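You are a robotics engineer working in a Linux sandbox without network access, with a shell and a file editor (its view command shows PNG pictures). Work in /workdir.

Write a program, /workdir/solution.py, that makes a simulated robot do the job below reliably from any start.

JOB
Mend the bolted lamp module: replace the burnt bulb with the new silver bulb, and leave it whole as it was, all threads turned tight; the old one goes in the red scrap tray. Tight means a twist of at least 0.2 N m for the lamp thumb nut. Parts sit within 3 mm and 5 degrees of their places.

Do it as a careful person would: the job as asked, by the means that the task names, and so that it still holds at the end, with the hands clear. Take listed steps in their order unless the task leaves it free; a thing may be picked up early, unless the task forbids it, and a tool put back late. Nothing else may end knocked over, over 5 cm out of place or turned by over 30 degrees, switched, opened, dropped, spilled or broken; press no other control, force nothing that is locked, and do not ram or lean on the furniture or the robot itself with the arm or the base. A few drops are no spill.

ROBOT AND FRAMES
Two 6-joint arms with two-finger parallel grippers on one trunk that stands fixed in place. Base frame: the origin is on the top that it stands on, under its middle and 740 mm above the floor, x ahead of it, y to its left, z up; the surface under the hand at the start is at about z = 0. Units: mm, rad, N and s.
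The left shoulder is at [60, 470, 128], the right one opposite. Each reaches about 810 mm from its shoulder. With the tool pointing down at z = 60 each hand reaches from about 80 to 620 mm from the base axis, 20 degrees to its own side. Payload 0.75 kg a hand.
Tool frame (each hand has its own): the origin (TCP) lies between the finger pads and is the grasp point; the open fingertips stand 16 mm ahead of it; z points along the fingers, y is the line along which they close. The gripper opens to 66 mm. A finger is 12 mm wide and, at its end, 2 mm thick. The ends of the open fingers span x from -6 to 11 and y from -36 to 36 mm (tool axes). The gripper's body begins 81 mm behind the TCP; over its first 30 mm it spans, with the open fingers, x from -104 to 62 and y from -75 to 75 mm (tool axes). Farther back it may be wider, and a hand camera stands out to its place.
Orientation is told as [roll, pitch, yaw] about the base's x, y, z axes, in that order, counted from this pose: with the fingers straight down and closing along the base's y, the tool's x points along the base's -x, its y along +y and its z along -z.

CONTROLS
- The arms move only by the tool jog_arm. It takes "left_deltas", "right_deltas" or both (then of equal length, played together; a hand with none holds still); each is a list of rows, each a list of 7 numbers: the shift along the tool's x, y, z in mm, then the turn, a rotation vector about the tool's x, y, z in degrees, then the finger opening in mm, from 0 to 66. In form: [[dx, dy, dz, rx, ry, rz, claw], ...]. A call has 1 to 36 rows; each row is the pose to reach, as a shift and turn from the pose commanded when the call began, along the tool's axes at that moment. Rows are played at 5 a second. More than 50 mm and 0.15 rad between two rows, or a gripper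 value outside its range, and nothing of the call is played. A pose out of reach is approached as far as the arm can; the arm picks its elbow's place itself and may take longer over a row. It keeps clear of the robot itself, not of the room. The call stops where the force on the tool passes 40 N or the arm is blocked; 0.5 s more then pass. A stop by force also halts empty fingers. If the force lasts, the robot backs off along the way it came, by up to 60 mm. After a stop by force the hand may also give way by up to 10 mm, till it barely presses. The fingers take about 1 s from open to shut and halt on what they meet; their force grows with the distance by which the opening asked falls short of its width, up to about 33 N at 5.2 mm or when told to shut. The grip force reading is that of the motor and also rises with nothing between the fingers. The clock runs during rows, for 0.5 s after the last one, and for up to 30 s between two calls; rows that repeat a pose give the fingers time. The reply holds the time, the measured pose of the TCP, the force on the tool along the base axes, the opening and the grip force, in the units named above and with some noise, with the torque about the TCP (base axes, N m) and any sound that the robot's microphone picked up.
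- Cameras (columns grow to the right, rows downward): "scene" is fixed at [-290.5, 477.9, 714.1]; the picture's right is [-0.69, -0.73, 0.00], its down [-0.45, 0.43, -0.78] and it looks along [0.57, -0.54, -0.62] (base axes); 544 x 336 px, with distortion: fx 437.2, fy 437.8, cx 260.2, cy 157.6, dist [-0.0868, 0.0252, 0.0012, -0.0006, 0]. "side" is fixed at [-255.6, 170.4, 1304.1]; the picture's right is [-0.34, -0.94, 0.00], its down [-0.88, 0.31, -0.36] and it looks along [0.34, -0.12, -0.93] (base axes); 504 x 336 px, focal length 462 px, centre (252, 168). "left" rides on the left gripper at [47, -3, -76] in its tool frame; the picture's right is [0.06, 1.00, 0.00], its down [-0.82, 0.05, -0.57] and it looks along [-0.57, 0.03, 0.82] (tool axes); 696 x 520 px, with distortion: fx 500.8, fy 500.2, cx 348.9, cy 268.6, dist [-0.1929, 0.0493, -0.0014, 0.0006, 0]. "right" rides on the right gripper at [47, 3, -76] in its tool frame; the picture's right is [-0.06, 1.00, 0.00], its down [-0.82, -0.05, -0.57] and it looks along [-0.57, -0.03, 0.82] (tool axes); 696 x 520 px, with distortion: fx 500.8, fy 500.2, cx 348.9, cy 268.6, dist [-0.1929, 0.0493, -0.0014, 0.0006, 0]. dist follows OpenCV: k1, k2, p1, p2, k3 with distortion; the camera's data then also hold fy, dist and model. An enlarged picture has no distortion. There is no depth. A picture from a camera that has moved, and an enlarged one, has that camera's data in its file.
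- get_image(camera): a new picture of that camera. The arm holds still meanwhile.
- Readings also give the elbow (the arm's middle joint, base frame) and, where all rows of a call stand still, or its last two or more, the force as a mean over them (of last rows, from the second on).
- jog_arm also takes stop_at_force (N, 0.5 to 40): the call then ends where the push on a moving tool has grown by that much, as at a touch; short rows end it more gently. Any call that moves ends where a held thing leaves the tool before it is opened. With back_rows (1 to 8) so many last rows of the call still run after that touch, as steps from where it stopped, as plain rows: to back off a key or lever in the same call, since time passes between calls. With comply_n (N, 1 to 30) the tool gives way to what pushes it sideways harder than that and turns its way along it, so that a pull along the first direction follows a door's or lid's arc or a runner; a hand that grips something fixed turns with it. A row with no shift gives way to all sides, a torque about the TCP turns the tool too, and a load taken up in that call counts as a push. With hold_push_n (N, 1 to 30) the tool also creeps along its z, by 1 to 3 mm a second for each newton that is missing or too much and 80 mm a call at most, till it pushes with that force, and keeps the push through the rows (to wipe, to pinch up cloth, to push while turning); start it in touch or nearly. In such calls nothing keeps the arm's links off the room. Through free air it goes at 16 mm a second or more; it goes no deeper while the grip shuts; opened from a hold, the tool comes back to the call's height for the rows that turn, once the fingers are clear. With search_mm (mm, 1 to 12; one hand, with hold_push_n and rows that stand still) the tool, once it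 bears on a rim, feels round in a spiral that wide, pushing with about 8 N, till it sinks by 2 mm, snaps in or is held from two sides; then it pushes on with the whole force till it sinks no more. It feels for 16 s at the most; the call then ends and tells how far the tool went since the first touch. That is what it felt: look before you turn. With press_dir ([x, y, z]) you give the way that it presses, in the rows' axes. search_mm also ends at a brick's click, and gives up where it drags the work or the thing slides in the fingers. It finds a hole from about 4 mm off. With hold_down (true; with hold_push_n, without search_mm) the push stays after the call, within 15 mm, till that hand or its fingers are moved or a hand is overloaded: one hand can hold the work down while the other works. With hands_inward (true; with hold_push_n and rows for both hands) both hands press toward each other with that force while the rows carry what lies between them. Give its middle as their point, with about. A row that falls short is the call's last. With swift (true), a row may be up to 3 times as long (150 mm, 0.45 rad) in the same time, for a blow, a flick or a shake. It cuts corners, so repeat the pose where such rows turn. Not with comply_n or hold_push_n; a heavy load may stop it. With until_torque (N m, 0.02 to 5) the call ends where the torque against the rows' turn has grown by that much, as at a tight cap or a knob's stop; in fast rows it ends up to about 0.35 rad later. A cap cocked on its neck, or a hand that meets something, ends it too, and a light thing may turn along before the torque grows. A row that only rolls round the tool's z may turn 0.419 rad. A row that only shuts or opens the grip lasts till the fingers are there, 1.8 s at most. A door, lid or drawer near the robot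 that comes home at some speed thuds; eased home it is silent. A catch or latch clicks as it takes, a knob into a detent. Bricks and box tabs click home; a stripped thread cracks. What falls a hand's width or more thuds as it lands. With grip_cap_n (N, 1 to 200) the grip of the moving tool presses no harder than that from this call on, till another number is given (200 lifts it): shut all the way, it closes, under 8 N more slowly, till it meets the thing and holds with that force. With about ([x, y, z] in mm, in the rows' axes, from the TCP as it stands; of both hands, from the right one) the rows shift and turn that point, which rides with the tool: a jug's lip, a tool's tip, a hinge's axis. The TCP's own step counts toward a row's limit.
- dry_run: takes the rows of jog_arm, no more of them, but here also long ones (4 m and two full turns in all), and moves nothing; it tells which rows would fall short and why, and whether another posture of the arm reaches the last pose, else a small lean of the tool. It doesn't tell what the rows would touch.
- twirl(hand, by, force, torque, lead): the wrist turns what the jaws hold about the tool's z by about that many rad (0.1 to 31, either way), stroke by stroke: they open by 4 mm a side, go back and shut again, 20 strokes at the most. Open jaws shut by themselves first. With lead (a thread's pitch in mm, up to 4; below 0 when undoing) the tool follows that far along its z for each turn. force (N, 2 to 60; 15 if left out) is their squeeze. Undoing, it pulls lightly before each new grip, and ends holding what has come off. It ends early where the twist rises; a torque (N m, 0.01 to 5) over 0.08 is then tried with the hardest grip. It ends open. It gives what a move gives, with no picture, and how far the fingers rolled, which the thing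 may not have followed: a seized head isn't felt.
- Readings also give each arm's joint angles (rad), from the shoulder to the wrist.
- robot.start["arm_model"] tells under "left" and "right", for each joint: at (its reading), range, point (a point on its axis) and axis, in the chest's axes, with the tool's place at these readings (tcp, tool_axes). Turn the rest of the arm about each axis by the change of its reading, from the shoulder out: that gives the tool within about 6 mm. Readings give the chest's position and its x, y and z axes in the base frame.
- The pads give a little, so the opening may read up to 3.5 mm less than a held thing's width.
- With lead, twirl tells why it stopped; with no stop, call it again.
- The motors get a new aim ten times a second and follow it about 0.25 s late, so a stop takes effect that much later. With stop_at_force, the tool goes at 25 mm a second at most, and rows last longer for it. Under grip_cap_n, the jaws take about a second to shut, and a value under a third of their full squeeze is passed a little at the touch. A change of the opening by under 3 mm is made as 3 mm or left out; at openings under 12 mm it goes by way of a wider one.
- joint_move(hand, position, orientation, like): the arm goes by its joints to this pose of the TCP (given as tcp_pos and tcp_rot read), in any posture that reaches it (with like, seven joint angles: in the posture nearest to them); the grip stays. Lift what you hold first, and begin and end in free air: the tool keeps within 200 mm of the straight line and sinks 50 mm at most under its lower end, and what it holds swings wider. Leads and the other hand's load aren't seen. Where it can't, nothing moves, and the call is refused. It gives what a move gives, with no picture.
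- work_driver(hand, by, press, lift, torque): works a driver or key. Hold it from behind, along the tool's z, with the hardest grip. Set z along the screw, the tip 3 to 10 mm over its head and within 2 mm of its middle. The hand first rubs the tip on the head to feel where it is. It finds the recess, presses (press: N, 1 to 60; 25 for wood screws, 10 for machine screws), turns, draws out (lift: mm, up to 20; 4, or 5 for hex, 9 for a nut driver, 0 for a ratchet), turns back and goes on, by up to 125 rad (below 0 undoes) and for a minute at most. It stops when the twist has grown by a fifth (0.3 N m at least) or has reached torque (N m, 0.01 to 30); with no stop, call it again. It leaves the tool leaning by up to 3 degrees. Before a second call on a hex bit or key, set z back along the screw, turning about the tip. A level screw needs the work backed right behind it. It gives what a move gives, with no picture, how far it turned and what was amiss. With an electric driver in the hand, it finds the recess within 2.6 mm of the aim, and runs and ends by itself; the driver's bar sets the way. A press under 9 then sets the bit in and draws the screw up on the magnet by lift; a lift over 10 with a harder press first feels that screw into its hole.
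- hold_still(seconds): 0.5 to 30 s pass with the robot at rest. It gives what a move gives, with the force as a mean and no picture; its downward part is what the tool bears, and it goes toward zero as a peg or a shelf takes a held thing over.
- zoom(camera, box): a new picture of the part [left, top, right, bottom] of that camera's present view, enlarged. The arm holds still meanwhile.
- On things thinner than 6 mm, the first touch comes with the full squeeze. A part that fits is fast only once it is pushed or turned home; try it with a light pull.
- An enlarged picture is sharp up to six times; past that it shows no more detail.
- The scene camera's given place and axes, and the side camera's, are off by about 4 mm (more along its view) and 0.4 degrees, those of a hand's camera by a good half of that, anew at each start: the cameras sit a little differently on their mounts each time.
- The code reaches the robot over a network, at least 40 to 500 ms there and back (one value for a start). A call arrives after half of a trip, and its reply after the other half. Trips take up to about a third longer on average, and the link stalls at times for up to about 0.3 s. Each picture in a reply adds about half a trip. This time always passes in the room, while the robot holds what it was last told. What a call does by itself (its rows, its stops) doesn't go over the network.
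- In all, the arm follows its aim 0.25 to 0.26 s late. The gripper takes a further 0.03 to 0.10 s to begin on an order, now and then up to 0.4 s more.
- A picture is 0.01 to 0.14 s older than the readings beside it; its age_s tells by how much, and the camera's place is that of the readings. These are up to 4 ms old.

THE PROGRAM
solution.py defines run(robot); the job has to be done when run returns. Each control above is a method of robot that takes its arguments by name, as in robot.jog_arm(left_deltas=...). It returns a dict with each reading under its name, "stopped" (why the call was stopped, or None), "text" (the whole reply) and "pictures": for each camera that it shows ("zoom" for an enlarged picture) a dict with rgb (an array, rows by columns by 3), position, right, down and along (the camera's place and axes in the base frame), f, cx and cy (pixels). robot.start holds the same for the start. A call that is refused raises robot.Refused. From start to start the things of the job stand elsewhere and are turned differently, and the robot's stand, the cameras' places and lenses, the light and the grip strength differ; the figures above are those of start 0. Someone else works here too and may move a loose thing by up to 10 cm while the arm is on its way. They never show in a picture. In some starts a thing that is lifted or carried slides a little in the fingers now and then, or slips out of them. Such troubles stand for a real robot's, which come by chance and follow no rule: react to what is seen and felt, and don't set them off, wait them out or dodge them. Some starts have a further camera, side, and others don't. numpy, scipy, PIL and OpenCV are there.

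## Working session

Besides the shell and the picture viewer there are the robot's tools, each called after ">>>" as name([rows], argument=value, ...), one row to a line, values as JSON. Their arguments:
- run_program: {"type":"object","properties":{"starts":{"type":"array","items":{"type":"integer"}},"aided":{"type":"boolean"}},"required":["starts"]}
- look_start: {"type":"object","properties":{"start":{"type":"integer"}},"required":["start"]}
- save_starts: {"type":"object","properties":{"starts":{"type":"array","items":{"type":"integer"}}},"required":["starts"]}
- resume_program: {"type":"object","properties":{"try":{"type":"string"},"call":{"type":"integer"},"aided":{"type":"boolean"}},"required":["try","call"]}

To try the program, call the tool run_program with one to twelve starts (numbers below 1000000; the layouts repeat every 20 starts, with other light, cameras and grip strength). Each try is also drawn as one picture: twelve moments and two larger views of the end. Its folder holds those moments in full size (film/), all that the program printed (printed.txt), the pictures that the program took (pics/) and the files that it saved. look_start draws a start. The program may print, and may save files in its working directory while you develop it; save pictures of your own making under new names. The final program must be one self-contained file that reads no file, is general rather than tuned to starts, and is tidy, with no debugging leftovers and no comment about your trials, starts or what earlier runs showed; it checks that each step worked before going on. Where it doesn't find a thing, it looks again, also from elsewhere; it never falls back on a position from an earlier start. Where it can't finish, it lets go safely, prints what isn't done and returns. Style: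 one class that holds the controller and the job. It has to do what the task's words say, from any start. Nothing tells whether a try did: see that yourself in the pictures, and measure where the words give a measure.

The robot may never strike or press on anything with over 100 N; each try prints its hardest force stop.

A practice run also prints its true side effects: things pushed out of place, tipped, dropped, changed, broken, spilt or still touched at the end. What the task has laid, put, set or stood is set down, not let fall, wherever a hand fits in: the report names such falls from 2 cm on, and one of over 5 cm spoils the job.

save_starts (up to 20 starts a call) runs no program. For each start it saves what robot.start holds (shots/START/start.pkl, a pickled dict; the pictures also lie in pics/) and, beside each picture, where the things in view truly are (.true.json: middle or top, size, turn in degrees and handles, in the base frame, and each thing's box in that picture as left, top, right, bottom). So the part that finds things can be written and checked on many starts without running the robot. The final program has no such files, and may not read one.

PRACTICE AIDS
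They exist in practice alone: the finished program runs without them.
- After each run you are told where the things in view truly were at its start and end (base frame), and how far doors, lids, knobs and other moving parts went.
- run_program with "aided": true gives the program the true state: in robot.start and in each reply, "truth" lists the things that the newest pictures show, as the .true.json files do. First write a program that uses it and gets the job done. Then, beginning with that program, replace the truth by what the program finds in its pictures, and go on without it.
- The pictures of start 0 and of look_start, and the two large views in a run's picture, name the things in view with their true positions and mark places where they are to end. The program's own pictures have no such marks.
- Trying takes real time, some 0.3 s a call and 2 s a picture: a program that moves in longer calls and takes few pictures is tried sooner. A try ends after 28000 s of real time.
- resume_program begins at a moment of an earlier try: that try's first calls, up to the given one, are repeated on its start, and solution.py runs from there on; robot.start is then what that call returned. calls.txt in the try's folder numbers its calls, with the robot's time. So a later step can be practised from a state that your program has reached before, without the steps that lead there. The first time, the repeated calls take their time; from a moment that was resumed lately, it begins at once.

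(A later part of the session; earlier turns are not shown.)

>>> run_program(starts=[1,2,12,18,7,8], aided=true)

```text
start 1: the program ran to its end; ended at 1724 s after 839 calls; force stops 0; side effects: none; picture: runs/022_start1/film.png
truly, at the start (base frame, mm): new silver bulb middle [183.0, 210.0, 28.0], turned -51.0 degrees; bulb clamp middle [250.0, 50.0, 39.0], turned -90.0 degrees; heat shield middle [250.0, 50.0, 72.0], turned -90.0 degrees; lamp thumb nut middle [250.0, 92.0, 79.0], turned -90.0 degrees; lamp thumb nut middle [250.0, 8.0, 79.0], turned -90.0 degrees; burnt bulb middle [250.0, 50.0, 52.0], turned -90.0 degrees; red scrap tray top [270.0, -240.0, 4.0], turned -90.0 degrees; lamp module leaflet middle [464.0, 72.0, 133.0], turned -81.0 degrees; red scrap tray middle [270.0, -240.0, 18.0], turned -90.0 degrees
truly, at the end (base frame, mm): new silver bulb middle [250.0, 50.0, 52.0], turned -90.0 degrees; bulb clamp middle [250.0, 51.0, 39.0], turned -90.0 degrees; heat shield middle [249.0, 50.0, 73.0], turned -91.0 degrees; lamp thumb nut middle [250.0, 92.0, 79.0], turned 7.0 degrees; lamp thumb nut middle [250.0, 8.0, 79.0], turned -9.0 degrees; burnt bulb middle [269.0, -240.0, 32.0], turned -90.0 degrees; red scrap tray top [270.0, -240.0, 4.0], turned -90.0 degrees; red scrap tray middle [270.0, -240.0, 18.0], turned -90.0 degrees; lamp module leaflet middle [464.0, 72.0, 133.0], turned -81.0 degrees

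start 2: the program ran to its end; ended at 1535 s after 746 calls; force stops 1, the hardest at 50 N; side effects: none; picture: runs/022_start2/film.png
truly, at the start (base frame, mm): new silver bulb middle [197.0, 258.0, 28.0], turned -145.0 degrees; bulb clamp middle [150.0, 100.0, 39.0], turned -90.0 degrees; heat shield middle [150.0, 100.0, 72.0], turned -90.0 degrees; lamp thumb nut middle [150.0, 142.0, 79.0], turned -90.0 degrees; lamp thumb nut middle [150.0, 58.0, 79.0], turned -90.0 degrees; burnt bulb middle [150.0, 100.0, 52.0], turned -90.0 degrees; red scrap tray top [170.0, -190.0, 4.0], turned -90.0 degrees; lamp module leaflet middle [387.0, 164.0, 133.0], turned -96.0 degrees; red scrap tray middle [170.0, -190.0, 18.0], turned -90.0 degrees
truly, at the end (base frame, mm): new silver bulb middle [150.0, 100.0, 52.0], turned 180.0 degrees; bulb clamp middle [150.0, 99.0, 39.0], turned -91.0 degrees; heat shield middle [151.0, 99.0, 73.0], turned -90.0 degrees; spacer sleeve middle [150.0, 142.0, 49.0], turned -91.0 degrees; lamp thumb nut middle [150.0, 142.0, 79.0], turned -14.0 degrees; lamp thumb nut middle [150.0, 58.0, 79.0], turned -71.0 degrees; burnt bulb middle [169.0, -189.0, 32.0], turned -120.0 degrees; red scrap tray top [170.0, -190.0, 4.0], turned -90.0 degrees; lamp module leaflet middle [387.0, 164.0, 133.0], turned -96.0 degrees; red scrap tray middle [170.0, -190.0, 18.0], turned -90.0 degrees

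start 12: the program ran to its end; ended at 528 s after 285 calls; force stops 0; side effects: lr burnt is still touched; picture: runs/022_start12/film.png
truly, at the start (base frame, mm): new silver bulb middle [195.0, 403.0, 28.0], turned -165.0 degrees; bulb clamp middle [200.0, 150.0, 39.0], turned -90.0 degrees; heat shield middle [200.0, 150.0, 72.0], turned -90.0 degrees; lamp thumb nut middle [200.0, 192.0, 79.0], turned -90.0 degrees; lamp thumb nut middle [200.0, 108.0, 79.0], turned -90.0 degrees; burnt bulb middle [200.0, 150.0, 52.0], turned -90.0 degrees; red scrap tray top [220.0, -140.0, 4.0], turned -90.0 degrees; lamp module leaflet middle [399.0, 182.0, 133.0], turned -102.0 degrees; red scrap tray middle [220.0, -140.0, 18.0], turned -90.0 degrees
truly, at the end (base frame, mm): new silver bulb middle [195.0, 403.0, 28.0], turned -165.0 degrees; bulb clamp middle [268.0, 311.0, 9.0], turned -91.0 degrees; heat shield middle [97.0, 146.0, 8.0], turned -91.0 degrees; spacer sleeve middle [112.0, 278.0, 16.0], turned -108.0 degrees; spacer sleeve middle [203.0, 11.0, 16.0], turned -125.0 degrees; lamp thumb nut middle [198.0, 300.0, 11.0], turned -13.0 degrees; lamp thumb nut middle [143.0, 0.0, 11.0], turned -17.0 degrees; burnt bulb middle [221.0, -141.0, 125.0], turned -150.0 degrees; red scrap tray top [220.0, -140.0, 4.0], turned -90.0 degrees; red scrap tray middle [220.0, -140.0, 18.0], turned -90.0 degrees; lamp module leaflet middle [399.0, 182.0, 133.0], turned -102.0 degrees
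EXC RuntimeError the robot refused a call: row 7 steps farther than a row can; nothing moved

start 18: the program ran to its end; ended at 939 s after 341 calls; force stops 0; side effects: lr burnt is still touched; picture: runs/022_start18/film.png
truly, at the start (base frame, mm): new silver bulb middle [231.0, 305.0, 28.0], turned -62.0 degrees; bulb clamp middle [250.0, 150.0, 39.0], turned -90.0 degrees; heat shield middle [250.0, 150.0, 72.0], turned -90.0 degrees; spacer sleeve middle [250.0, 192.0, 49.0], turned -90.0 degrees; lamp thumb nut middle [250.0, 192.0, 79.0], turned -90.0 degrees; lamp thumb nut middle [250.0, 108.0, 79.0], turned -90.0 degrees; burnt bulb middle [250.0, 150.0, 52.0], turned -90.0 degrees; red scrap tray top [270.0, -140.0, 4.0], turned -90.0 degrees; lamp module leaflet middle [537.0, 169.0, 133.0], turned -88.0 degrees; red scrap tray middle [270.0, -140.0, 18.0], turned -90.0 degrees
truly, at the end (base frame, mm): new silver bulb middle [231.0, 305.0, 28.0], turned -62.0 degrees; bulb clamp middle [339.0, 359.0, 9.0], turned 2.0 degrees; heat shield middle [129.0, 162.0, 8.0], turned -89.0 degrees; spacer sleeve middle [342.0, 276.0, 16.0], turned -104.0 degrees; lamp thumb nut middle [367.0, 191.0, 11.0], turned -23.0 degrees; lamp thumb nut middle [201.0, 8.0, 11.0], turned -11.0 degrees; burnt bulb middle [271.0, -142.0, 128.0], turned -134.0 degrees; red scrap tray top [270.0, -140.0, 4.0], turned -90.0 degrees; red scrap tray middle [270.0, -140.0, 18.0], turned -90.0 degrees; lamp module leaflet middle [537.0, 169.0, 133.0], turned -88.0 degrees
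EXC RuntimeError the scrap tray is not where it should be

start 7: the program ran to its end; ended at 1274 s after 684 calls; force stops 1, the hardest at 49 N; side effects: none; picture: runs/022_start7/film.png
truly, at the start (base frame, mm): new silver bulb middle [369.0, 60.0, 28.0], turned -122.0 degrees; bulb clamp middle [250.0, 0.0, 39.0], turned -90.0 degrees; heat shield middle [250.0, 0.0, 72.0], turned -90.0 degrees; lamp thumb nut middle [250.0, 42.0, 79.0], turned -90.0 degrees; lamp thumb nut middle [250.0, -42.0, 79.0], turned -90.0 degrees; burnt bulb middle [250.0, 0.0, 52.0], turned -90.0 degrees; red scrap tray top [270.0, -290.0, 4.0], turned -90.0 degrees; red scrap tray middle [270.0, -290.0, 18.0], turned -90.0 degrees; lamp module leaflet middle [529.0, -66.0, 133.0], turned -87.0 degrees
truly, at the end (base frame, mm): new silver bulb middle [250.0, 0.0, 52.0], turned -90.0 degrees; bulb clamp middle [251.0, 0.0, 39.0], turned -90.0 degrees; heat shield middle [251.0, 0.0, 73.0], turned -91.0 degrees; spacer sleeve middle [250.0, 42.0, 49.0], turned -92.0 degrees; lamp thumb nut middle [250.0, 42.0, 79.0], turned 31.0 degrees; lamp thumb nut middle [250.0, -42.0, 79.0], turned -29.0 degrees; burnt bulb middle [270.0, -291.0, 32.0], turned -90.0 degrees; red scrap tray top [270.0, -290.0, 4.0], turned -90.0 degrees; red scrap tray middle [270.0, -290.0, 18.0], turned -90.0 degrees

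start 8: the program ran to its end; ended at 1205 s after 634 calls; force stops 0; side effects: none; picture: runs/022_start8/film.png
truly, at the start (base frame, mm): new silver bulb middle [165.0, -34.0, 28.0], turned 7.0 degrees; bulb clamp middle [200.0, 100.0, 39.0], turned -90.0 degrees; heat shield middle [200.0, 100.0, 72.0], turned -90.0 degrees; spacer sleeve middle [200.0, 58.0, 49.0], turned -90.0 degrees; lamp thumb nut middle [200.0, 142.0, 79.0], turned -90.0 degrees; lamp thumb nut middle [200.0, 58.0, 79.0], turned -90.0 degrees; burnt bulb middle [200.0, 100.0, 52.0], turned -90.0 degrees; red scrap tray top [220.0, -190.0, 4.0], turned -90.0 degrees; lamp module leaflet middle [412.0, 230.0, 133.0], turned -85.0 degrees; red scrap tray middle [220.0, -190.0, 18.0], turned -90.0 degrees
truly, at the end (base frame, mm): new silver bulb middle [200.0, 100.0, 52.0], turned 0.0 degrees; bulb clamp middle [199.0, 101.0, 39.0], turned -90.0 degrees; heat shield middle [199.0, 99.0, 73.0], turned -90.0 degrees; spacer sleeve middle [199.0, 58.0, 49.0], turned -87.0 degrees; lamp thumb nut middle [200.0, 142.0, 79.0], turned 8.0 degrees; lamp thumb nut middle [200.0, 58.0, 79.0], turned 36.0 degrees; burnt bulb middle [220.0, -190.0, 32.0], turned -120.0 degrees; red scrap tray top [220.0, -190.0, 4.0], turned -90.0 degrees; lamp module leaflet middle [412.0, 230.0, 133.0], turned -85.0 degrees; red scrap tray middle [220.0, -190.0, 18.0], turned -90.0 degrees
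```

```bash
cd /workdir && sed -i "s/out\[:40\]/out[:int(__import__('os').environ.get('N',30))]/" dev/sm.py && N=26 python3 dev/sm.py 022 | cut -c1-200
```

```text
##### 022_start1
put_aside thumb nut call 26     | [13] module 0.51/149 [ 3.49 -0.18 -0.03 0.13 0.29 -0.27]
put_aside thumb nut call 26     | [13] locate thumb nut True 0.70/131 [ 3.29 -0.35 -0.35 -0.11 0.37 0. ] mine [254.1 -1.9 78.4] yaw 179 lean 0.5 true [250.0, 8.0, 79.0] -90.0 0
put_aside thumb nut call 103    | [22] module 0.62/155 [-4.64 -1.6 0.92 -0.27 -0.63 -0.31]
put_aside thumb nut call 103    | [23] locate thumb nut True 0.77/132 [ 4.04 0.78 -0.51 -0.19 -0.04 -0. ] mine [136.4 84.6 10.5] yaw 75 lean 0.2 true [134.0, 92.0, 11.0] -13.0 0
install new bulb call 259       | settle 6 [ 0.71 -1.21 0.29 -0.32 -0.18 -0.1 ]
install spacer sleeve call 319  | settle 6 [-0.97 -1.27 0.22 0.06 -0.06 -0.3 ]
install thumb nut call 368      | [90] module 0.50/261 [-4.38 -1.21 0.68 -0.26 -0.65 -0.32]
install thumb nut call 368      | [90] locate thumb nut True 0.60/132 [-5.06 -2.1 1.26 -0.1 0.12 0. ] mine [131.9 82.6 11.6] yaw 75 lean 0.3 true [134.0, 92.0, 11.0] -13.0 0
install thumb nut call 460      | touch [ 0.34 -0.71 -4.56 -0.51 0.14 -0.14] [3.7, 11.1, 6.6]
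   tw 0.3 0.38 0.35 0.2 0.11 0.05 0.21
   tw 0.25 0.2 0.08 -0.03 0.4 0.45 0.41
   tw 0.07 0.34 0.36 0.41 0.32 0.45 0.39
make_tight thumb nut call 814   |DONE 1723.3 839
##### 022_start12
scrap burnt bulb call 248       | !! SETBACK the robot refused a call: row 9 steps farther than a row can; nothing moved
scrap burnt bulb call 257       | !! SETBACK the robot refused a call: row 6 steps farther than a row can; nothing moved
scrap burnt bulb call 259       | !! SETBACK the robot refused a call: row 6 steps farther than a row can; nothing moved
scrap burnt bulb call 261       | !! SETBACK the robot refused a call: row 7 steps farther than a row can; nothing moved
scrap burnt bulb call 263       | !! SETBACK the robot refused a call: row 6 steps farther than a row can; nothing moved
scrap burnt bulb call 265       | !! SETBACK the robot refused a call: row 6 steps farther than a row can; nothing moved
scrap burnt bulb call 267       | !! SETBACK the robot refused a call: row 6 steps farther than a row can; nothing moved
scrap burnt bulb call 269       | !! SETBACK the robot refused a call: row 7 steps farther than a row can; nothing moved
scrap burnt bulb call 271       | !! SETBACK the robot refused a call: row 7 steps farther than a row can; nothing moved
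scrap burnt bulb call 273       | !! SETBACK the robot refused a call: row 7 steps farther than a row can; nothing moved
scrap burnt bulb call 273       |Traceback (most recent call last):
scrap burnt bulb call 273       | File "solution.py", line 1466, in run
scrap burnt bulb call 273       | File "solution.py", line 1474, in run
scrap burnt bulb call 273       | File "solution.py", line 1385, in mend
scrap burnt bulb call 273       | File "solution.py", line 1362, in see_through
scrap burnt bulb call 273       | raise RuntimeError(reason)
scrap burnt bulb call 273       |RuntimeError: the robot refused a call: row 7 steps farther than a row can; nothing moved
##### 022_start18
put_aside bulb clamp call 229   | !! call 237 stopped: stopped in row 7 (left hand): the held thing left the tool; the commanded pose is now the measured one
put_aside bulb clamp call 229   | !! SETBACK the bulb clamp is not where it should be
RECOVER bulb clamp call 238     |== checkpoint RECOVER bulb clamp call 238 t 573.8
scrap burnt bulb call 257       | !! call 263 stopped: stopped in row 6 (left hand): the held thing left the tool; the commanded pose is now the measured one
scrap burnt bulb call 257       | !! SETBACK the burnt bulb is not where it should be
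RECOVER burnt bulb call 264     |== checkpoint RECOVER burnt bulb call 264 t 666.3
scrap burnt bulb call 268       | [60] locate scrap tray False 0.77/16 [0. 0. 0. 0. 0. 0.] mine [ 267.3 -137.6 17.5] yaw -1 lean 0.0 true [270.0, -140.0, 18.0] -90.0 0
scrap burnt bulb call 268       | !! SETBACK the scrap tray is not where it should be
RECOVER scrap tray call 277     |== checkpoint RECOVER scrap tray call 277 t 709.4
scrap burnt bulb call 282       | [63] locate scrap tray False 0.00/0 [0. 0. 0. 0. 0. 0.] mine [ 266.9 -137.4 17.2] yaw 89 lean 0.2 true [270.0, -140.0, 18.0] -90.0 0
scrap burnt bulb call 282       | !! SETBACK the scrap tray is not where it should be
RECOVER scrap tray call 285     |== checkpoint RECOVER scrap tray call 285 t 738.0
scrap burnt bulb call 290       | [66] locate scrap tray False 0.00/0 [0. 0. 0. 0. 0. 0.] mine [ 266.9 -137.7 17.3] yaw 89 lean 0.2 true [270.0, -140.0, 18.0] -90.0 0
scrap burnt bulb call 290       | !! SETBACK the scrap tray is not where it should be
RECOVER scrap tray call 293     |== checkpoint RECOVER scrap tray call 293 t 766.6
scrap burnt bulb call 298       | [69] locate scrap tray False 0.00/0 [0. 0. 0. 0. 0. 0.] mine [ 267. -137.7 17.4] yaw -1 lean 0.1 true [270.0, -140.0, 18.0] -90.0 0
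scrap burnt bulb call 298       | !! SETBACK the scrap tray is not where it should be
RECOVER scrap tray call 301     |== checkpoint RECOVER scrap tray call 301 t 795.4
scrap burnt bulb call 306       | [72] locate scrap tray False 0.00/0 [0. 0. 0. 0. 0. 0.] mine [ 266.4 -137.7 17.3] yaw 89 lean 0.2 true [270.0, -140.0, 18.0] -90.0 0
scrap burnt bulb call 306       | !! SETBACK the scrap tray is not where it should be
RECOVER scrap tray call 309     |== checkpoint RECOVER scrap tray call 309 t 823.9
scrap burnt bulb call 314       | [75] locate scrap tray False 0.00/0 [0. 0. 0. 0. 0. 0.] mine [ 266.7 -137.7 17.2] yaw -1 lean 0.2 true [270.0, -140.0, 18.0] -90.0 0
scrap burnt bulb call 314       | !! SETBACK the scrap tray is not where it should be
RECOVER scrap tray call 317     |== checkpoint RECOVER scrap tray call 317 t 852.5
scrap burnt bulb call 322       | [78] hold 0.60/158 wide 0.72/156 [-1.33 -0.17 1.35 -0.14 -2.38 -0.7 ] mine [ 267.9 -138.1 124.3] yaw 60 lean 2.4 true [271.0, -141.0, 124.0] -119.0 2
scrap burnt bulb call 322       | [78] locate scrap tray False 0.76/13 [0. 0. 0. 0. 0. 0.] mine [ 266.3 -137.5 17.3] yaw 89 lean 0.2 true [270.0, -140.0, 18.0] -90.0 0
##### 022_start2
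scrap burnt bulb call 243       | touch [ 0.76 0.32 -4.49 -0.14 -0.06 0.15] [0.4, -6.8, -3.6]
scrap burnt bulb call 243       | [51] hold 0.71/201 wide 0.72/201 [ 1.63 -0.09 6.09 -0.31 -0.26 -1.52] mine [ 175. -179.9 122.6] yaw -30 lean 0.1 true [168.0, -189.0, 124.0] -119.0 0
install bulb clamp call 287     | settle 6 [-0.71 -1.21 0.31 -0.36 -0.04 0.13]
install bulb clamp call 287     | !! call 307 stopped: stopped in row 9 (left hand): the force on the tool passed its limit at 50 N (the readings are from after the stop); the commanded pose is now th
install bulb clamp call 287     | touch [ -0.89 1.11 -39.44 1.58 0.45 -0.23] [-0.4, 5.9, -3.2]
install spacer sleeve call 323  | settle 6 [ 0.47 0.89 0.1 0.13 -0.15 0.01]
install spacer sleeve call 323  | touch [ -0.89 0.7 -24.3 2.08 0.6 -0.04] [-3.6, 13.9, 24.5]
install spacer sleeve call 323  | [77] hold 0.23/116 wide 0.79/124 [ 1.1 0.19 -12.33 -1.57 0.87 0.03] mine [161.9 66.8 84.6] yaw -1 lean 0.5 true [150.0, 57.0, 85.0] -90.0 0
install spacer sleeve call 364  | settle 6 [-0.15 -1.14 0.65 0.06 -0.02 -0.09]
install heat shield call 388    | settle 6 [-0.01 1.24 -1.87 0.26 0.15 0.26]
install heat shield call 388    | touch [-0.52 0.91 -3.48 0.35 0.29 -0.29] [-1.6, 7.0, -1.0]
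install heat shield call 388    | touch [-0.29 1.34 -4.28 0.43 -0.01 -0.05] [1.0, -4.6, 8.2]
   tw -0.04 0.04 0.36 0.37 0.36 0.49 0.37
   tw 0.15 0.36 0.42 0.32 0.35 0.5 0.39
   tw 0.13 0.34 0.4 0.31 0.36 0.47 0.38
make_tight thumb nut call 719   |DONE 1535.3 746
##### 022_start7
scrap burnt bulb call 234       | [52] hold 0.75/183 wide 0.75/184 [-0.02 0.02 5.57 -0.02 -0.04 1.96] mine [ 282.2 -274.8 38.3] yaw 0 lean 0.3 true [269.0, -290.0, 37.0] -92.0 0
install bulb clamp call 267     | !! call 289 stopped: stopped in row 12 (right hand): the force on the tool passed its limit at 49 N (the readings are from after the stop); the commanded pose is now 
install bulb clamp call 267     | touch [ -0.58 -0.93 -37.28 -1.91 0.64 0.01] [-3.9, -9.9, -4.6]
install spacer sleeve call 308  | touch [ -2.62 -0.17 -27.42 -2.09 1.21 -0.21] [-2.4, -8.0, 28.2]
install spacer sleeve call 308  | [77] hold 0.29/104 wide 0.76/119 [ 2.44 -0.17 -9.01 0.95 4.1 -0.01] mine [254.6 -27.6 84.3] yaw 3 lean 3.0 true [251.0, -41.0, 85.0] -90.0 3
install spacer sleeve call 342  | touch [ -2.2 0.29 -28.09 2.05 1.36 -0.06] [-7.0, 19.2, 19.5]
install spacer sleeve call 342  | [88] hold 0.28/108 wide 0.73/117 [ 2.4 0.23 -8.21 -1.13 4.24 0.02] mine [251. 55.2 84.2] yaw 2 lean 3.1 true [251.0, 41.0, 85.0] -91.0 3
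   tw 0.31 0.33 0.35 0.34 0.36 0.44 0.35
   tw 0.36 0.39 0.3 0.28 0.3 0.41 0.36
   tw 0.42 0.34 0.37 0.46 0.3 0.47 0.36
make_tight thumb nut call 651   |DONE 1274.2 684
##### 022_start8
install bulb clamp call 277     | [62] locate bulb clamp False 0.03/390 [0. 0. 0. 0. 0. 0.] mine [288.4 -48.9 6.6] yaw -90 lean 1.2 true [205.0, -63.0, 9.0] -1.0 0
install bulb clamp call 277     | !! SETBACK the bulb clamp is not where it should be
RECOVER bulb clamp call 281     |== checkpoint RECOVER bulb clamp call 281 t 526.6
install bulb clamp call 286     | touch [-0.79 0.31 -3.81 0.12 0.04 -0.16] [-5.6, 22.3, -7.8]
install thumb nut call 473      | settle 6 [-1.78 -0.09 -1.18 -0.03 0.16 -0.1 ]
   tw 0.34 0.32 0.38 0.31 0.33 0.42 0.34
   tw 0.4 0.26 0.44 0.34
   tw 0.21 0.0 0.09 0.38 0.36
make_tight thumb nut call 614   |DONE 1205.3 634
```

```bash
cd /workdir && awk '/checkpoint install bulb clamp/,/checkpoint install heat/' runs/022_start7/out.txt | sed 's/  */ /g' | cut -c1-175 | head -75
```

```text
== checkpoint install bulb clamp call 267 t 519.2
 plan 0.0s right
 reach right bulb clamp [349.48 -13.14 18.36 0. -0. 88.99] pitch 0
 [61] module 0.69/524 [-0.25 -0.27 -0.3 -0.13 0.1 -0.02]
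 [61] locate bulb clamp True 0.66/384 [ 0.12 -0.17 -0.34 0.42 0.26 0.09] mine [349.6 -13.5 6.5] yaw -1 lean 1.3 true [347.0, -32.0, 9.0] -93.0 0
 [62] module 0.43/144 [-2.33 -0. 0.78 -0.12 -0.07 0.09]
 [62] locate bulb clamp True 0.58/397 [-1.86 -0.37 1.7 -0.6 -1.04 0.03] mine [347.6 -13.8 8.2] yaw -1 lean 1.1 true [347.0, -32.0, 9.0] -93.0 0
 touch [-1.53 0.77 1.16 -0.03 -0.01 0.39] [-0.2, 1.2, -0.7]
 [63] hold 0.58/374 wide 0.60/383 [-0.08 -0.11 -0.11 -0.44 -0.43 -0.19] mine [350.4 -14.5 106.5] yaw -1 lean 0.6 true [349.0, -33.0, 107.0] -94.0 0
 [63] module 0.70/181 [ 0.57 -0.05 -0.31 0.01 -0.25 -0.02]
== checkpoint insert call 278 t 543.3
 [64] hold 0.59/384 wide 0.58/384 [-0.1 -0.02 0.15 -0.23 -0.04 0.05] mine [253.2 14. 109.1] yaw 2 lean 0.3 true [252.0, -1.0, 111.0] -90.0 0
 [64] module 0.00/0 no
 [65] hold 0.59/384 wide 0.57/375 [ 0.13 0. -0.05 -0.07 -0.07 0.04] mine [252.5 13.1 90.1] yaw 2 lean 0.2 true [251.0, -1.0, 91.0] -90.0 1
 [65] module 0.82/27 [-0.21 -0.01 0.08 -0.01 0.06 -0.01]
 settle 5 [-0.37 -0.16 -0.29 -0.08 -0.01 -0.06]
 touch [-0.79 -0.47 1.56 0.01 0.05 -0.11] [2.0, 5.1, -1.0]
 !! call 289 stopped: stopped in row 12 (right hand): the force on the tool passed its limit at 49 N (the readings are from after the stop); the commanded pose is now the meas
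 touch [ -0.58 -0.93 -37.28 -1.91 0.64 0.01] [-3.9, -9.9, -4.6]
 [66] hold 0.58/352 wide 0.58/351 [ 0.25 0.13 -0.33 0.51 1.08 0.07] mine [252. 15.1 75.1] yaw 2 lean 1.5 true [250.0, 0.0, 77.0] -90.0 1
 [66] module 0.78/90 [-0.02 -0.11 0.31 -0. 0.24 -0.06]
 touch [ 0.07 -0.16 3.58 0.31 -0.17 -0.15] [4.3, 10.3, 1.3]
 [67] hold 0.57/371 wide 0.60/381 [ 0.06 -0.01 -0.14 0.24 0.06 -0.05] mine [251.8 15.1 105.2] yaw 2 lean 1.1 true [251.0, 0.0, 107.0] -90.0 1
 [67] module 0.00/0 no
 [68] hold 0.60/380 wide 0.60/380 [ 0.15 0.08 -0.5 0.77 0.47 0.11] mine [252.4 12. 110.3] yaw 2 lean 1.2 true [252.0, -3.0, 111.0] -90.0 1
 [68] module 0.00/0 no
 [69] hold 0.61/381 wide 0.61/381 [ 0.05 -0.01 0. 0.23 0. -0.04] mine [251.4 14.4 86.8] yaw 2 lean 0.6 true [251.0, 0.0, 88.0] -90.0 1
 [69] module 0.79/26 [ 0.2 0.01 -0.04 0.01 -0.05 0.01]
 settle 6 [-0.1 0.29 0.19 -0.02 -0.13 0.01]
 touch [ 0.24 0.51 2.64 0.36 -0.12 0.07] [-2.9, -4.8, -4.5]
 touch [ 0.08 -0.61 -0.53 0.06 -0.07 -0.08] [2.3, 2.8, -1.7]
 [70] hold 0.61/288 wide 0.61/290 [ 0.05 -0.01 -0.04 0.39 0.2 -0.09] mine [251.3 14.5 38.1] yaw 2 lean 0.4 true [250.0, 0.0, 39.0] -90.0 1
 [70] module 0.73/195 [-0.09 0.26 0.14 0.06 0.22 0.05]
 [71] module 0.77/428 [ 0.26 -0.14 0.01 -0.07 0.02 -0.01]
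 [71] locate bulb clamp True 0.63/302 [ 0.4 -0.25 -0.7 0.62 0.59 0.12] mine [251.7 14.4 37.5] yaw 3 lean 0.7 true [250.0, 0.0, 39.0] -90.0 0
== checkpoint install spacer sleeve call 308 t 590.5
 plan 0.0s right
 reach right spacer sleeve [ 322.48 -121.91 31.83 0. -0. 15. ] pitch 0
 [72] module 0.68/232 [ 0.09 0.07 -0.31 -0.02 -0.01 -0.03]
 [72] locate spacer sleeve True 0.77/168 [ 0.1 0.01 -0.19 0.02 0.01 0. ] mine [ 322.6 -121.9 15.6] yaw 15 lean 0.1 true [316.0, -139.0, 16.0] -77.0 0
 [73] module 0.73/73 [-0.47 0.37 -0.05 -0.01 -0. 0.03]
 [73] locate spacer sleeve True 0.79/168 [-0.09 -0.02 0.2 0.06 -0.1 -0. ] mine [ 322.5 -121.9 15.8] yaw 15 lean 0.0 true [316.0, -139.0, 16.0] -77.0 0
 touch [ 0.03 -1.11 -0.9 0.06 -0.05 0.02] [1.0, 0.7, -0.5]
 [74] hold 0.82/105 wide 0.82/105 [-0.17 -0.06 -0.35 0.11 -0.03 -0. ] mine [ 322.7 -120.9 116.3] yaw 15 lean 0.2 true [316.0, -138.0, 116.0] -78.0 0
 [74] module 0.63/157 [ 0.14 0. -0.17 -0.04 -0.02 -0.05]
== checkpoint insert call 316 t 605.4
 [75] hold 0.84/104 wide 0.84/104 [-0.03 0.02 0. -0.06 -0.05 -0. ] mine [252.3 -26.9 119.4] yaw 2 lean 0.4 true [249.0, -41.0, 120.0] -90.0 0
 [75] module 0.72/457 [ 0.36 0.07 0.32 0.07 -0.01 -0.01]
 [76] hold 0.82/105 wide 0.82/105 [ 0.07 -0.03 -0.04 0.05 0.08 0. ] mine [252.9 -28.3 99.2] yaw 2 lean 0.2 true [249.0, -42.0, 99.0] -90.0 0
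 [76] module 0.66/414 [-0.34 -0.11 -0.13 -0.02 0.07 0.06]
 settle 2 [ 0.14 0.26 -0.48 0.06 0. -0.1 ]
 touch [ 0.2 -0.59 -0.8 -0.2 -0.02 0.05] [-1.3, -4.0, -2.7]
 touch [ -2.62 -0.17 -27.42 -2.09 1.21 -0.21] [-2.4, -8.0, 28.2]
 [77] hold 0.29/104 wide 0.76/119 [ 2.44 -0.17 -9.01 0.95 4.1 -0.01] mine [254.6 -27.6 84.3] yaw 3 lean 3.0 true [251.0, -41.0, 85.0] -90.0 3
 [77] module 0.71/283 [-0.27 0.36 -0.11 0.09 0.09 0.05]
 touch [ 0.49 -0.36 -1.4 -0.18 0.16 -0.07] [3.2, 7.9, 2.3]
 [78] hold 0.74/120 wide 0.74/120 [-0.03 0.03 0.01 0.03 -0.04 -0. ] mine [253.8 -26.9 116.8] yaw 3 lean 3.0 true [251.0, -41.0, 117.0] -90.0 3
 [78] module 0.74/443 [ 0.5 -0.12 0.07 -0.02 -0.04 -0.04]
 [79] hold 0.73/120 wide 0.74/123 [ 0.04 -0.02 0.02 0.02 0.1 -0. ] mine [253. -28.7 120.8] yaw 2 lean 0.1 true [250.0, -43.0, 121.0] -90.0 0
 [79] module 0.75/474 [0.11 0.07 0.11 0.01 0.01 0.04]
 [80] hold 0.74/120 wide 0.75/123 [-0.04 0.02 0.01 -0.08 -0.06 0.01] mine [253.1 -26.8 97.8] yaw 2 lean 0.1 true [250.0, -41.0, 98.0] -90.0 0
 [80] module 0.75/348 [ 0.01 0.14 0.05 0.03 -0.01 0.02]
 settle 5 [ 0.13 -0.15 -0.78 0.07 -0.03 -0.07]
 touch [-0.21 -0.05 1. 0.05 0.07 0.25] [0.0, 0.2, -2.6]
 touch [-0.05 0.48 -0.81 0.01 0.16 0.19] [0.9, -0.9, -0.7]
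 [81] hold 0.69/86 wide 0.69/86 [-0.04 0.03 0.06 -0.24 -0.04 0.02] mine [253.2 -28.6 48.8] yaw 2 lean 0.3 true [250.0, -43.0, 49.0] -90.0 0
 [81] module 0.57/196 [-0.12 0.03 -0.11 0. 0.03 -0.14]
 [82] module 0.72/411 [ 0.13 -0.04 0.14 0.02 -0. 0.12]
 [82] locate spacer sleeve True 0.88/102 [ 0.22 0.17 -0.44 -0.16 -0.12 0. ] mine [253.3 -28.4 48.2] yaw 2 lean 0.3 true [250.0, -42.0, 49.0] -90.0 0
== checkpoint install spacer sleeve call 342 t 646.1
 plan 0.0s left
 reach left spacer sleeve [299.91 155.85 31.16 0. -0. -15. ] pitch 0
 [83] module 0.62/281 [ 1.13 -0.87 -0.99 0.08 0.42 0.03]
 [83] locate spacer sleeve True 0.71/168 [ 0.34 -0.31 -0.8 0.14 0.27 -0. ] mine [300.3 155.5 14.4] yaw -15 lean 0.4 true [304.0, 140.0, 16.0] -108.0 0
 [84] module 0.73/51 [-0.64 -0.05 -0.17 0.02 -0.02 -0.08]
```

```bash
cd /workdir && grep "== check" runs/022_start1/out.txt | tail -9; awk '/checkpoint make_tight/{n++} n==1' runs/022_start1/out.txt | grep twist | sed 's/  */ /g' | awk '{printf "%s@%s(g%s,%s) ", $2,$4,$(NF-1),$NF} END{print ""}' | fold -w 200 | head -16;  awk '/checkpoint make_tight/{n++} n==1' runs/022_start1/out.txt | grep twist | head -24 | sed 's/  */ /g'; for s in 1 2 7 8; do awk '/checkpoint screw_down/{n++} n==1 && /make_tight/{exit} n==1' runs/022_start$s/out.txt | grep twist | awk '{printf "%s ", $2} END{print $NF}'; done
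```

```text
== checkpoint install thumb nut call 368 t 828.5
== checkpoint insert call 376 t 846.3
== checkpoint screw_down thumb nut call 390 t 872.4
== checkpoint install thumb nut call 460 t 1059.4
== checkpoint insert call 469 t 1081.7
== checkpoint screw_down thumb nut call 493 t 1126.1
== checkpoint make_tight thumb nut call 564 t 1326.4
== checkpoint make_tight thumb nut call 721 t 1545.5
== checkpoint make_tight thumb nut call 814 t 1681.8
0.25@13.4(g24.8,32.9) 0.24@10.4(g24.8,32.6) 0.24@7.3(g24.8,33.3) 0.28@4.9(g24.8,32.9) 0.3@1.8(g24.8,32.3) 0.31@-1.1(g24.8,33.5) 0.33@-4.0(g24.8,32.7) 0.31@-7.3(g24.8,33.2) 0.31@-10.2(g24.9,33.5) 0.3@-
13.3(g24.9,33.1) 0.24@-16.4(g24.9,33.0) 0.16@-19.7(g24.8,33.0) -0.04@-27.5(g23.9,33.5) 0.16@-33.8(g23.2,33.0) 0.29@-40.2(g23.2,33.2) 0.29@-43.1(g23.2,32.7) 0.37@-45.6(g23.3,33.0) 0.38@-48.7(g23.3,33.1
) 0.38@-51.8(g23.3,33.4) 0.35@-55.0(g23.5,32.7) 0.31@-57.9(g23.6,33.1) 0.17@88.1(g23.1,32.9) 0.39@82.3(g23.2,33.4) 0.35@79.3(g23.4,33.2) 0.41@76.2(g23.5,33.1) 0.31@75.8(g23.5,32.7) 0.37@73.4(g23.6,32.
9) 0.44@70.1(g23.9,33.1) 0.3@69.7(g24.0,33.1) 0.44@67.3(g24.1,32.6) 0.31@66.9(g24.1,32.6) 0.43@64.3(g24.2,32.9) 0.37@64.0(g24.2,33.3) 0.37@61.2(g24.4,33.2) 0.38@58.0(g24.5,33.4) 0.41@54.9(g24.5,33.2) 
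0.33@54.8(g24.5,33.3) 0.1@51.1(g24.3,33.0) 0.39@62.9(g23.9,33.1) 0.4@60.0(g24.0,32.8) 0.36@56.8(g24.1,32.5) 0.4@54.0(g24.2,33.0) 0.21@50.3(g24.0,33.1) 0.1@43.2(g23.2,33.1) 0.14@36.6(g24.0,32.5) 0.14@2
9.8(g23.3,33.2) 0.31@23.6(g23.1,32.0) 0.38@20.8(g23.3,33.0) 0.45@18.2(g23.4,32.8) 0.37@17.8(g23.4,32.8) 0.4@14.8(g23.6,33.6) 0.41@11.8(g23.8,33.1) 0.34@11.7(g23.8,33.0) 0.33@8.6(g24.0,32.8) 0.37@6.1(g
24.1,32.9) 0.16@2.4(g24.0,33.0) 0.02@-5.2(g23.2,32.8) 0.41@13.9(g23.4,33.2) 0.34@13.7(g23.4,32.6) 0.48@11.2(g23.6,33.0) 0.37@10.7(g23.6,32.9) 0.39@7.8(g23.8,32.5) 0.42@4.8(g24.0,32.5) 0.3@4.5(g24.0,33
.2) 0.38@1.9(g24.1,33.1) 0.35@-1.3(g24.2,33.3) 0.2@-5.0(g23.9,32.8) 0.11@-13.3(g24.6,32.6) 0.05@-20.4(g23.6,32.6) 0.21@-26.6(g23.1,33.3) 
 twist 0.25 yaw 13.4 lag 1.36 [250.96 -1.67 94.31] 24.8 32.9
 twist 0.24 yaw 10.4 lag 1.36 [251. -1.76 94.3 ] 24.8 32.6
 twist 0.24 yaw 7.3 lag 1.31 [251.08 -1.64 94.34] 24.8 33.3
 twist 0.28 yaw 4.9 lag 1.88 [251.08 -1.72 94.31] 24.8 32.9
 twist 0.3 yaw 1.8 lag 1.78 [251.11 -1.63 94.27] 24.8 32.3
 twist 0.31 yaw -1.1 lag 1.85 [251.08 -1.7 94.27] 24.8 33.5
 twist 0.33 yaw -4.0 lag 1.98 [251.12 -1.63 94.14] 24.8 32.7
 twist 0.31 yaw -7.3 lag 1.68 [250.88 -1.71 94.12] 24.8 33.2
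 twist 0.31 yaw -10.2 lag 1.82 [251. -1.69 94.22] 24.9 33.5
 twist 0.3 yaw -13.3 lag 1.73 [250.97 -1.7 94.19] 24.9 33.1
 twist 0.24 yaw -16.4 lag 1.58 [251.1 -1.74 94.16] 24.9 33.0
 twist 0.16 yaw -19.7 lag 1.29 [250.9 -1.69 94.06] 24.8 33.0
 twist -0.04 yaw -27.5 lag 0.51 [250.73 -1.32 94.44] 23.9 33.5
 twist 0.16 yaw -33.8 lag 1.27 [249.62 -0.83 94.32] 23.2 33.0
 twist 0.29 yaw -40.2 lag 1.79 [249.81 -0.87 94.32] 23.2 33.2
 twist 0.29 yaw -43.1 lag 1.92 [249.74 -0.75 94.3 ] 23.2 32.7
 twist 0.37 yaw -45.6 lag 2.42 [249.71 -0.75 94.32] 23.3 33.0
 twist 0.38 yaw -48.7 lag 2.35 [249.69 -0.6 94.3 ] 23.3 33.1
 twist 0.38 yaw -51.8 lag 2.29 [249.71 -0.5 94.32] 23.3 33.4
 twist 0.35 yaw -55.0 lag 2.05 [249.52 -0.02 94.19] 23.5 32.7
 twist 0.31 yaw -57.9 lag 2.17 [249.36 0.43 94.19] 23.6 33.1
 twist 0.17 yaw 88.1 lag 0.79 [251.1 -2.12 93.57] 23.1 32.9
 twist 0.39 yaw 82.3 lag 1.99 [251.39 -1.55 93.6 ] 23.2 33.4
 twist 0.35 yaw 79.3 lag 1.97 [251.4 -1.94 93.53] 23.4 33.2
0.1 0.08 0.06 0.09 0.02 0.05 0.09 0.04 0.08 0.02 0.02 0.03 32.8
0.06 -0.01 0.01 0.13 0.02 0.05 0.07 0.06 0.08 0.11 0.07 0.06 32.7
0.08 0.08 0.06 0.05 0.04 0.07 0.01 0.11 0.11 0.02 0.04 0.03 33.1
0.07 0.01 0.03 0.05 0.09 0.02 0.04 0.08 0.04 0.08 0.04 0.04 33.2
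```

```bash
cd /workdir && awk '/call 237 stopped/,/checkpoint scrap burnt bulb call 282/' runs/022_start18/out.txt | sed 's/  */ /g' | cut -c1-190 | grep -v "module 0" | head -50; awk '/checkpoint RECOVER/,/checkpoint insert/' runs/022_start8/out.txt | sed 's/  */ /g' | cut -c1-190 | grep -v "module 0" | head
```

```text
 !! call 237 stopped: stopped in row 7 (left hand): the held thing left the tool; the commanded pose is now the measured one
 !! SETBACK the bulb clamp is not where it should be
== checkpoint RECOVER bulb clamp call 238 t 573.8
 [45] sightings 35.3s 7.9 [253. 154. 30.] lean 0; 7.9 [253. 154. 30.] lean 0; 7.9 [253. 154. 30.] lean 0; 7.9 [253. 154. 30.] lean 0;
 [46] locate bulb clamp True 0.82/417 [-0.08 -0.13 -0.19 0.28 0.4 -0.05] mine [253.4 153.5 38.1] yaw 178 lean 0.6 true [249.0, 151.0, 39.0] -90.0 0
== checkpoint put_aside bulb clamp call 242 t 614.3
 plan 0.0s left
 reach left bulb clamp [253.31 153.57 49.55 0. -0. -91.52] pitch 0
 [47] locate bulb clamp True 0.75/331 [ 0.14 -0.5 -0.68 -0.57 -0.71 0.01] mine [253.4 153.1 37.4] yaw 178 lean 0.3 true [249.0, 151.0, 39.0] -90.0 0
 [48] locate bulb clamp True 0.61/311 [-0.14 0.39 0.67 -0.22 -0.25 0.17] mine [253.2 153.5 38. ] yaw 179 lean 0.7 true [249.0, 151.0, 39.0] -90.0 0
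 touch [ 0.27 -0.47 1.25 -0.07 -0.07 0.08] [0.1, -1.5, -0.7]
 [49] hold 0.60/383 wide 0.61/379 [-0.82 0.21 0.3 0.75 -0.46 0.16] mine [253.7 153.2 106. ] yaw 178 lean 0.9 true [249.0, 151.0, 107.0] -90.0 0
 free_place 0.6s [348. 360. 0. -0. -0. -90.]
 [50] hold 0.55/388 wide 0.56/388 [ 0.29 -0.07 -0.18 -0.77 0.03 -0.17] mine [348.1 359.5 107.1] yaw -90 lean 0.8 true [339.0, 358.0, 109.0] 2.0 1
 set_down [348. 360. 0.] lean 0 [348.2 359.87 19.55 -0.02 0.29 -0. ]
 [51] hold 0.54/388 wide 0.54/388 [-0. -0.06 0.23 -0.48 -0.35 -0.15] mine [347.9 360.7 19.3] yaw -90 lean 0.5 true [338.0, 359.0, 21.0] 1.0 0
 touch [-0.52 -0.09 0.31 -0.16 -0.04 -0.28] [2.9, -0.6, -2.4]
 [52] locate bulb clamp True 0.65/351 [ 0.23 -0. -2.9 0.12 -0.99 -0.29] mine [348.6 360.1 5.6] yaw -90 lean 1.0 true [339.0, 359.0, 9.0] 2.0 0
== checkpoint scrap burnt bulb call 257 t 649.2
 plan 0.6s left
 reach left burnt bulb [249.81 153.93 77.78 -8.28 -30.91 -15. ] pitch 32
 [53] locate burnt bulb True 0.65/164 [ 0.7 -0.2 0.03 -0.04 -0.13 0.83] mine [254.5 152.7 52. ] yaw -1 lean 0.1 true [250.0, 150.0, 52.0] -90.0 0
 [54] locate burnt bulb True 0.63/149 [-0.14 0.06 0.22 -0.03 -0.26 0. ] mine [254.3 152.7 52.3] yaw -1 lean 0.4 true [250.0, 150.0, 52.0] -90.0 0
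 !! call 263 stopped: stopped in row 6 (left hand): the held thing left the tool; the commanded pose is now the measured one
 !! SETBACK the burnt bulb is not where it should be
== checkpoint RECOVER burnt bulb call 264 t 666.3
 [55] sightings 11.4s 4.6 [254. 153. 24.] lean 0; 4.5 [254. 153. 24.] lean 0; 4.4 [254. 153. 24.] lean 0; 4.3 [198. 120. 47.] lean 88;
 [56] locate burnt bulb True 0.76/191 [-0.19 -0.07 1.39 -0.14 -0.09 1.35] mine [254.2 153.3 53.3] yaw 89 lean 0.1 true [250.0, 150.0, 52.0] -90.0 0
== checkpoint scrap burnt bulb call 268 t 687.2
 plan 0.5s left
 reach left burnt bulb [250.11 154.4 79.06 -8.28 -30.91 -15. ] pitch 32
 [57] locate burnt bulb True 0.66/163 [ 0.71 -0.38 -1.18 -0.04 -0.23 0.1 ] mine [254.8 153. 52.1] yaw 89 lean 0.2 true [250.0, 150.0, 52.0] -90.0 0
 [58] locate burnt bulb True 0.62/152 [-0.11 0.05 0.23 -0.01 -0.26 0.01] mine [254.6 153. 52.3] yaw 89 lean 0.4 true [250.0, 150.0, 52.0] -90.0 0
 touch [ 0.12 -0.89 -0.74 0.02 -0.09 -0.06] [0.5, 1.9, -3.3]
 [59] hold 0.68/164 wide 0.68/165 [ 0.21 -0.47 -0.64 0.54 -0.31 -0.34] mine [254.1 154.3 128.2] yaw 89 lean 0.6 true [250.0, 151.0, 128.0] -90.0 1
 [60] hold 0.71/155 wide 0.71/155 [ 0.03 0.08 -0.03 0.01 -0.02 0.14] mine [ 266.1 -136.8 125.4] yaw 58 lean 0.3 true [269.0, -140.0, 122.0] -120.0 1
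 [60] locate scrap tray False 0.77/16 [0. 0. 0. 0. 0. 0.] mine [ 267.3 -137.6 17.5] yaw -1 lean 0.0 true [270.0, -140.0, 18.0] -90.0 0
 !! SETBACK the scrap tray is not where it should be
== checkpoint RECOVER scrap tray call 277 t 709.4
 [61] sightings 0.6s 7.5 [ 267. -137. -1.] lean 1; 7.5 [ 267. -137. -1.] lean 1; 7.5 [ 267. -137. -1.] lean 1; 7.5 [ 267. -137. -1.] lean 0;
 [62] locate scrap tray True 0.74/349 [ 0.09 -0. 0.98 0.15 -0.38 0.07] mine [ 266.9 -137.4 17.2] yaw 89 lean 0.2 true [270.0, -140.0, 18.0] -90.0 0
== checkpoint scrap burnt bulb call 282 t 726.8
== checkpoint RECOVER bulb clamp call 281 t 526.6
 [63] sightings 22.5s 10.4 [205. -85. -3.] lean 2; 10.3 [205. -85. -3.] lean 2; 10.3 [205. -85. -3.] lean 2; 10.3 [205. -85. -3.] lean 2;
 [64] locate bulb clamp True 0.68/426 [-0.72 0.49 1.16 0.27 1.21 0.16] mine [204.3 -84.3 7. ] yaw 90 lean 0.7 true [205.0, -63.0, 9.0] -1.0 0
== checkpoint install bulb clamp call 286 t 562.3
 plan 0.0s left
 reach left bulb clamp [204.37 -84.24 18.54 0. -0. -0.15] pitch 0
 [65] locate bulb clamp True 0.75/378 [ 0.89 -0.07 -0.63 -0.92 -0.79 -0.27] mine [205.1 -84.3 6.4] yaw 90 lean 1.2 true [205.0, -63.0, 9.0] -1.0 0
 [66] locate bulb clamp True 0.52/387 [-0.31 0.02 1.17 1.5 0.38 0.3 ] mine [204.8 -84.5 7.6] yaw 90 lean 1.4 true [205.0, -63.0, 9.0] -1.0 0
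 touch [-0.79 0.31 -3.81 0.12 0.04 -0.16] [-5.6, 22.3, -7.8]
 [67] hold 0.51/383 wide 0.51/383 [ 0.04 0.21 -0.37 -0.12 -0.05 0.01] mine [205.7 -83.2 111.8] yaw 90 lean 0.2 true [206.0, -62.0, 113.0] 0.0 0
```

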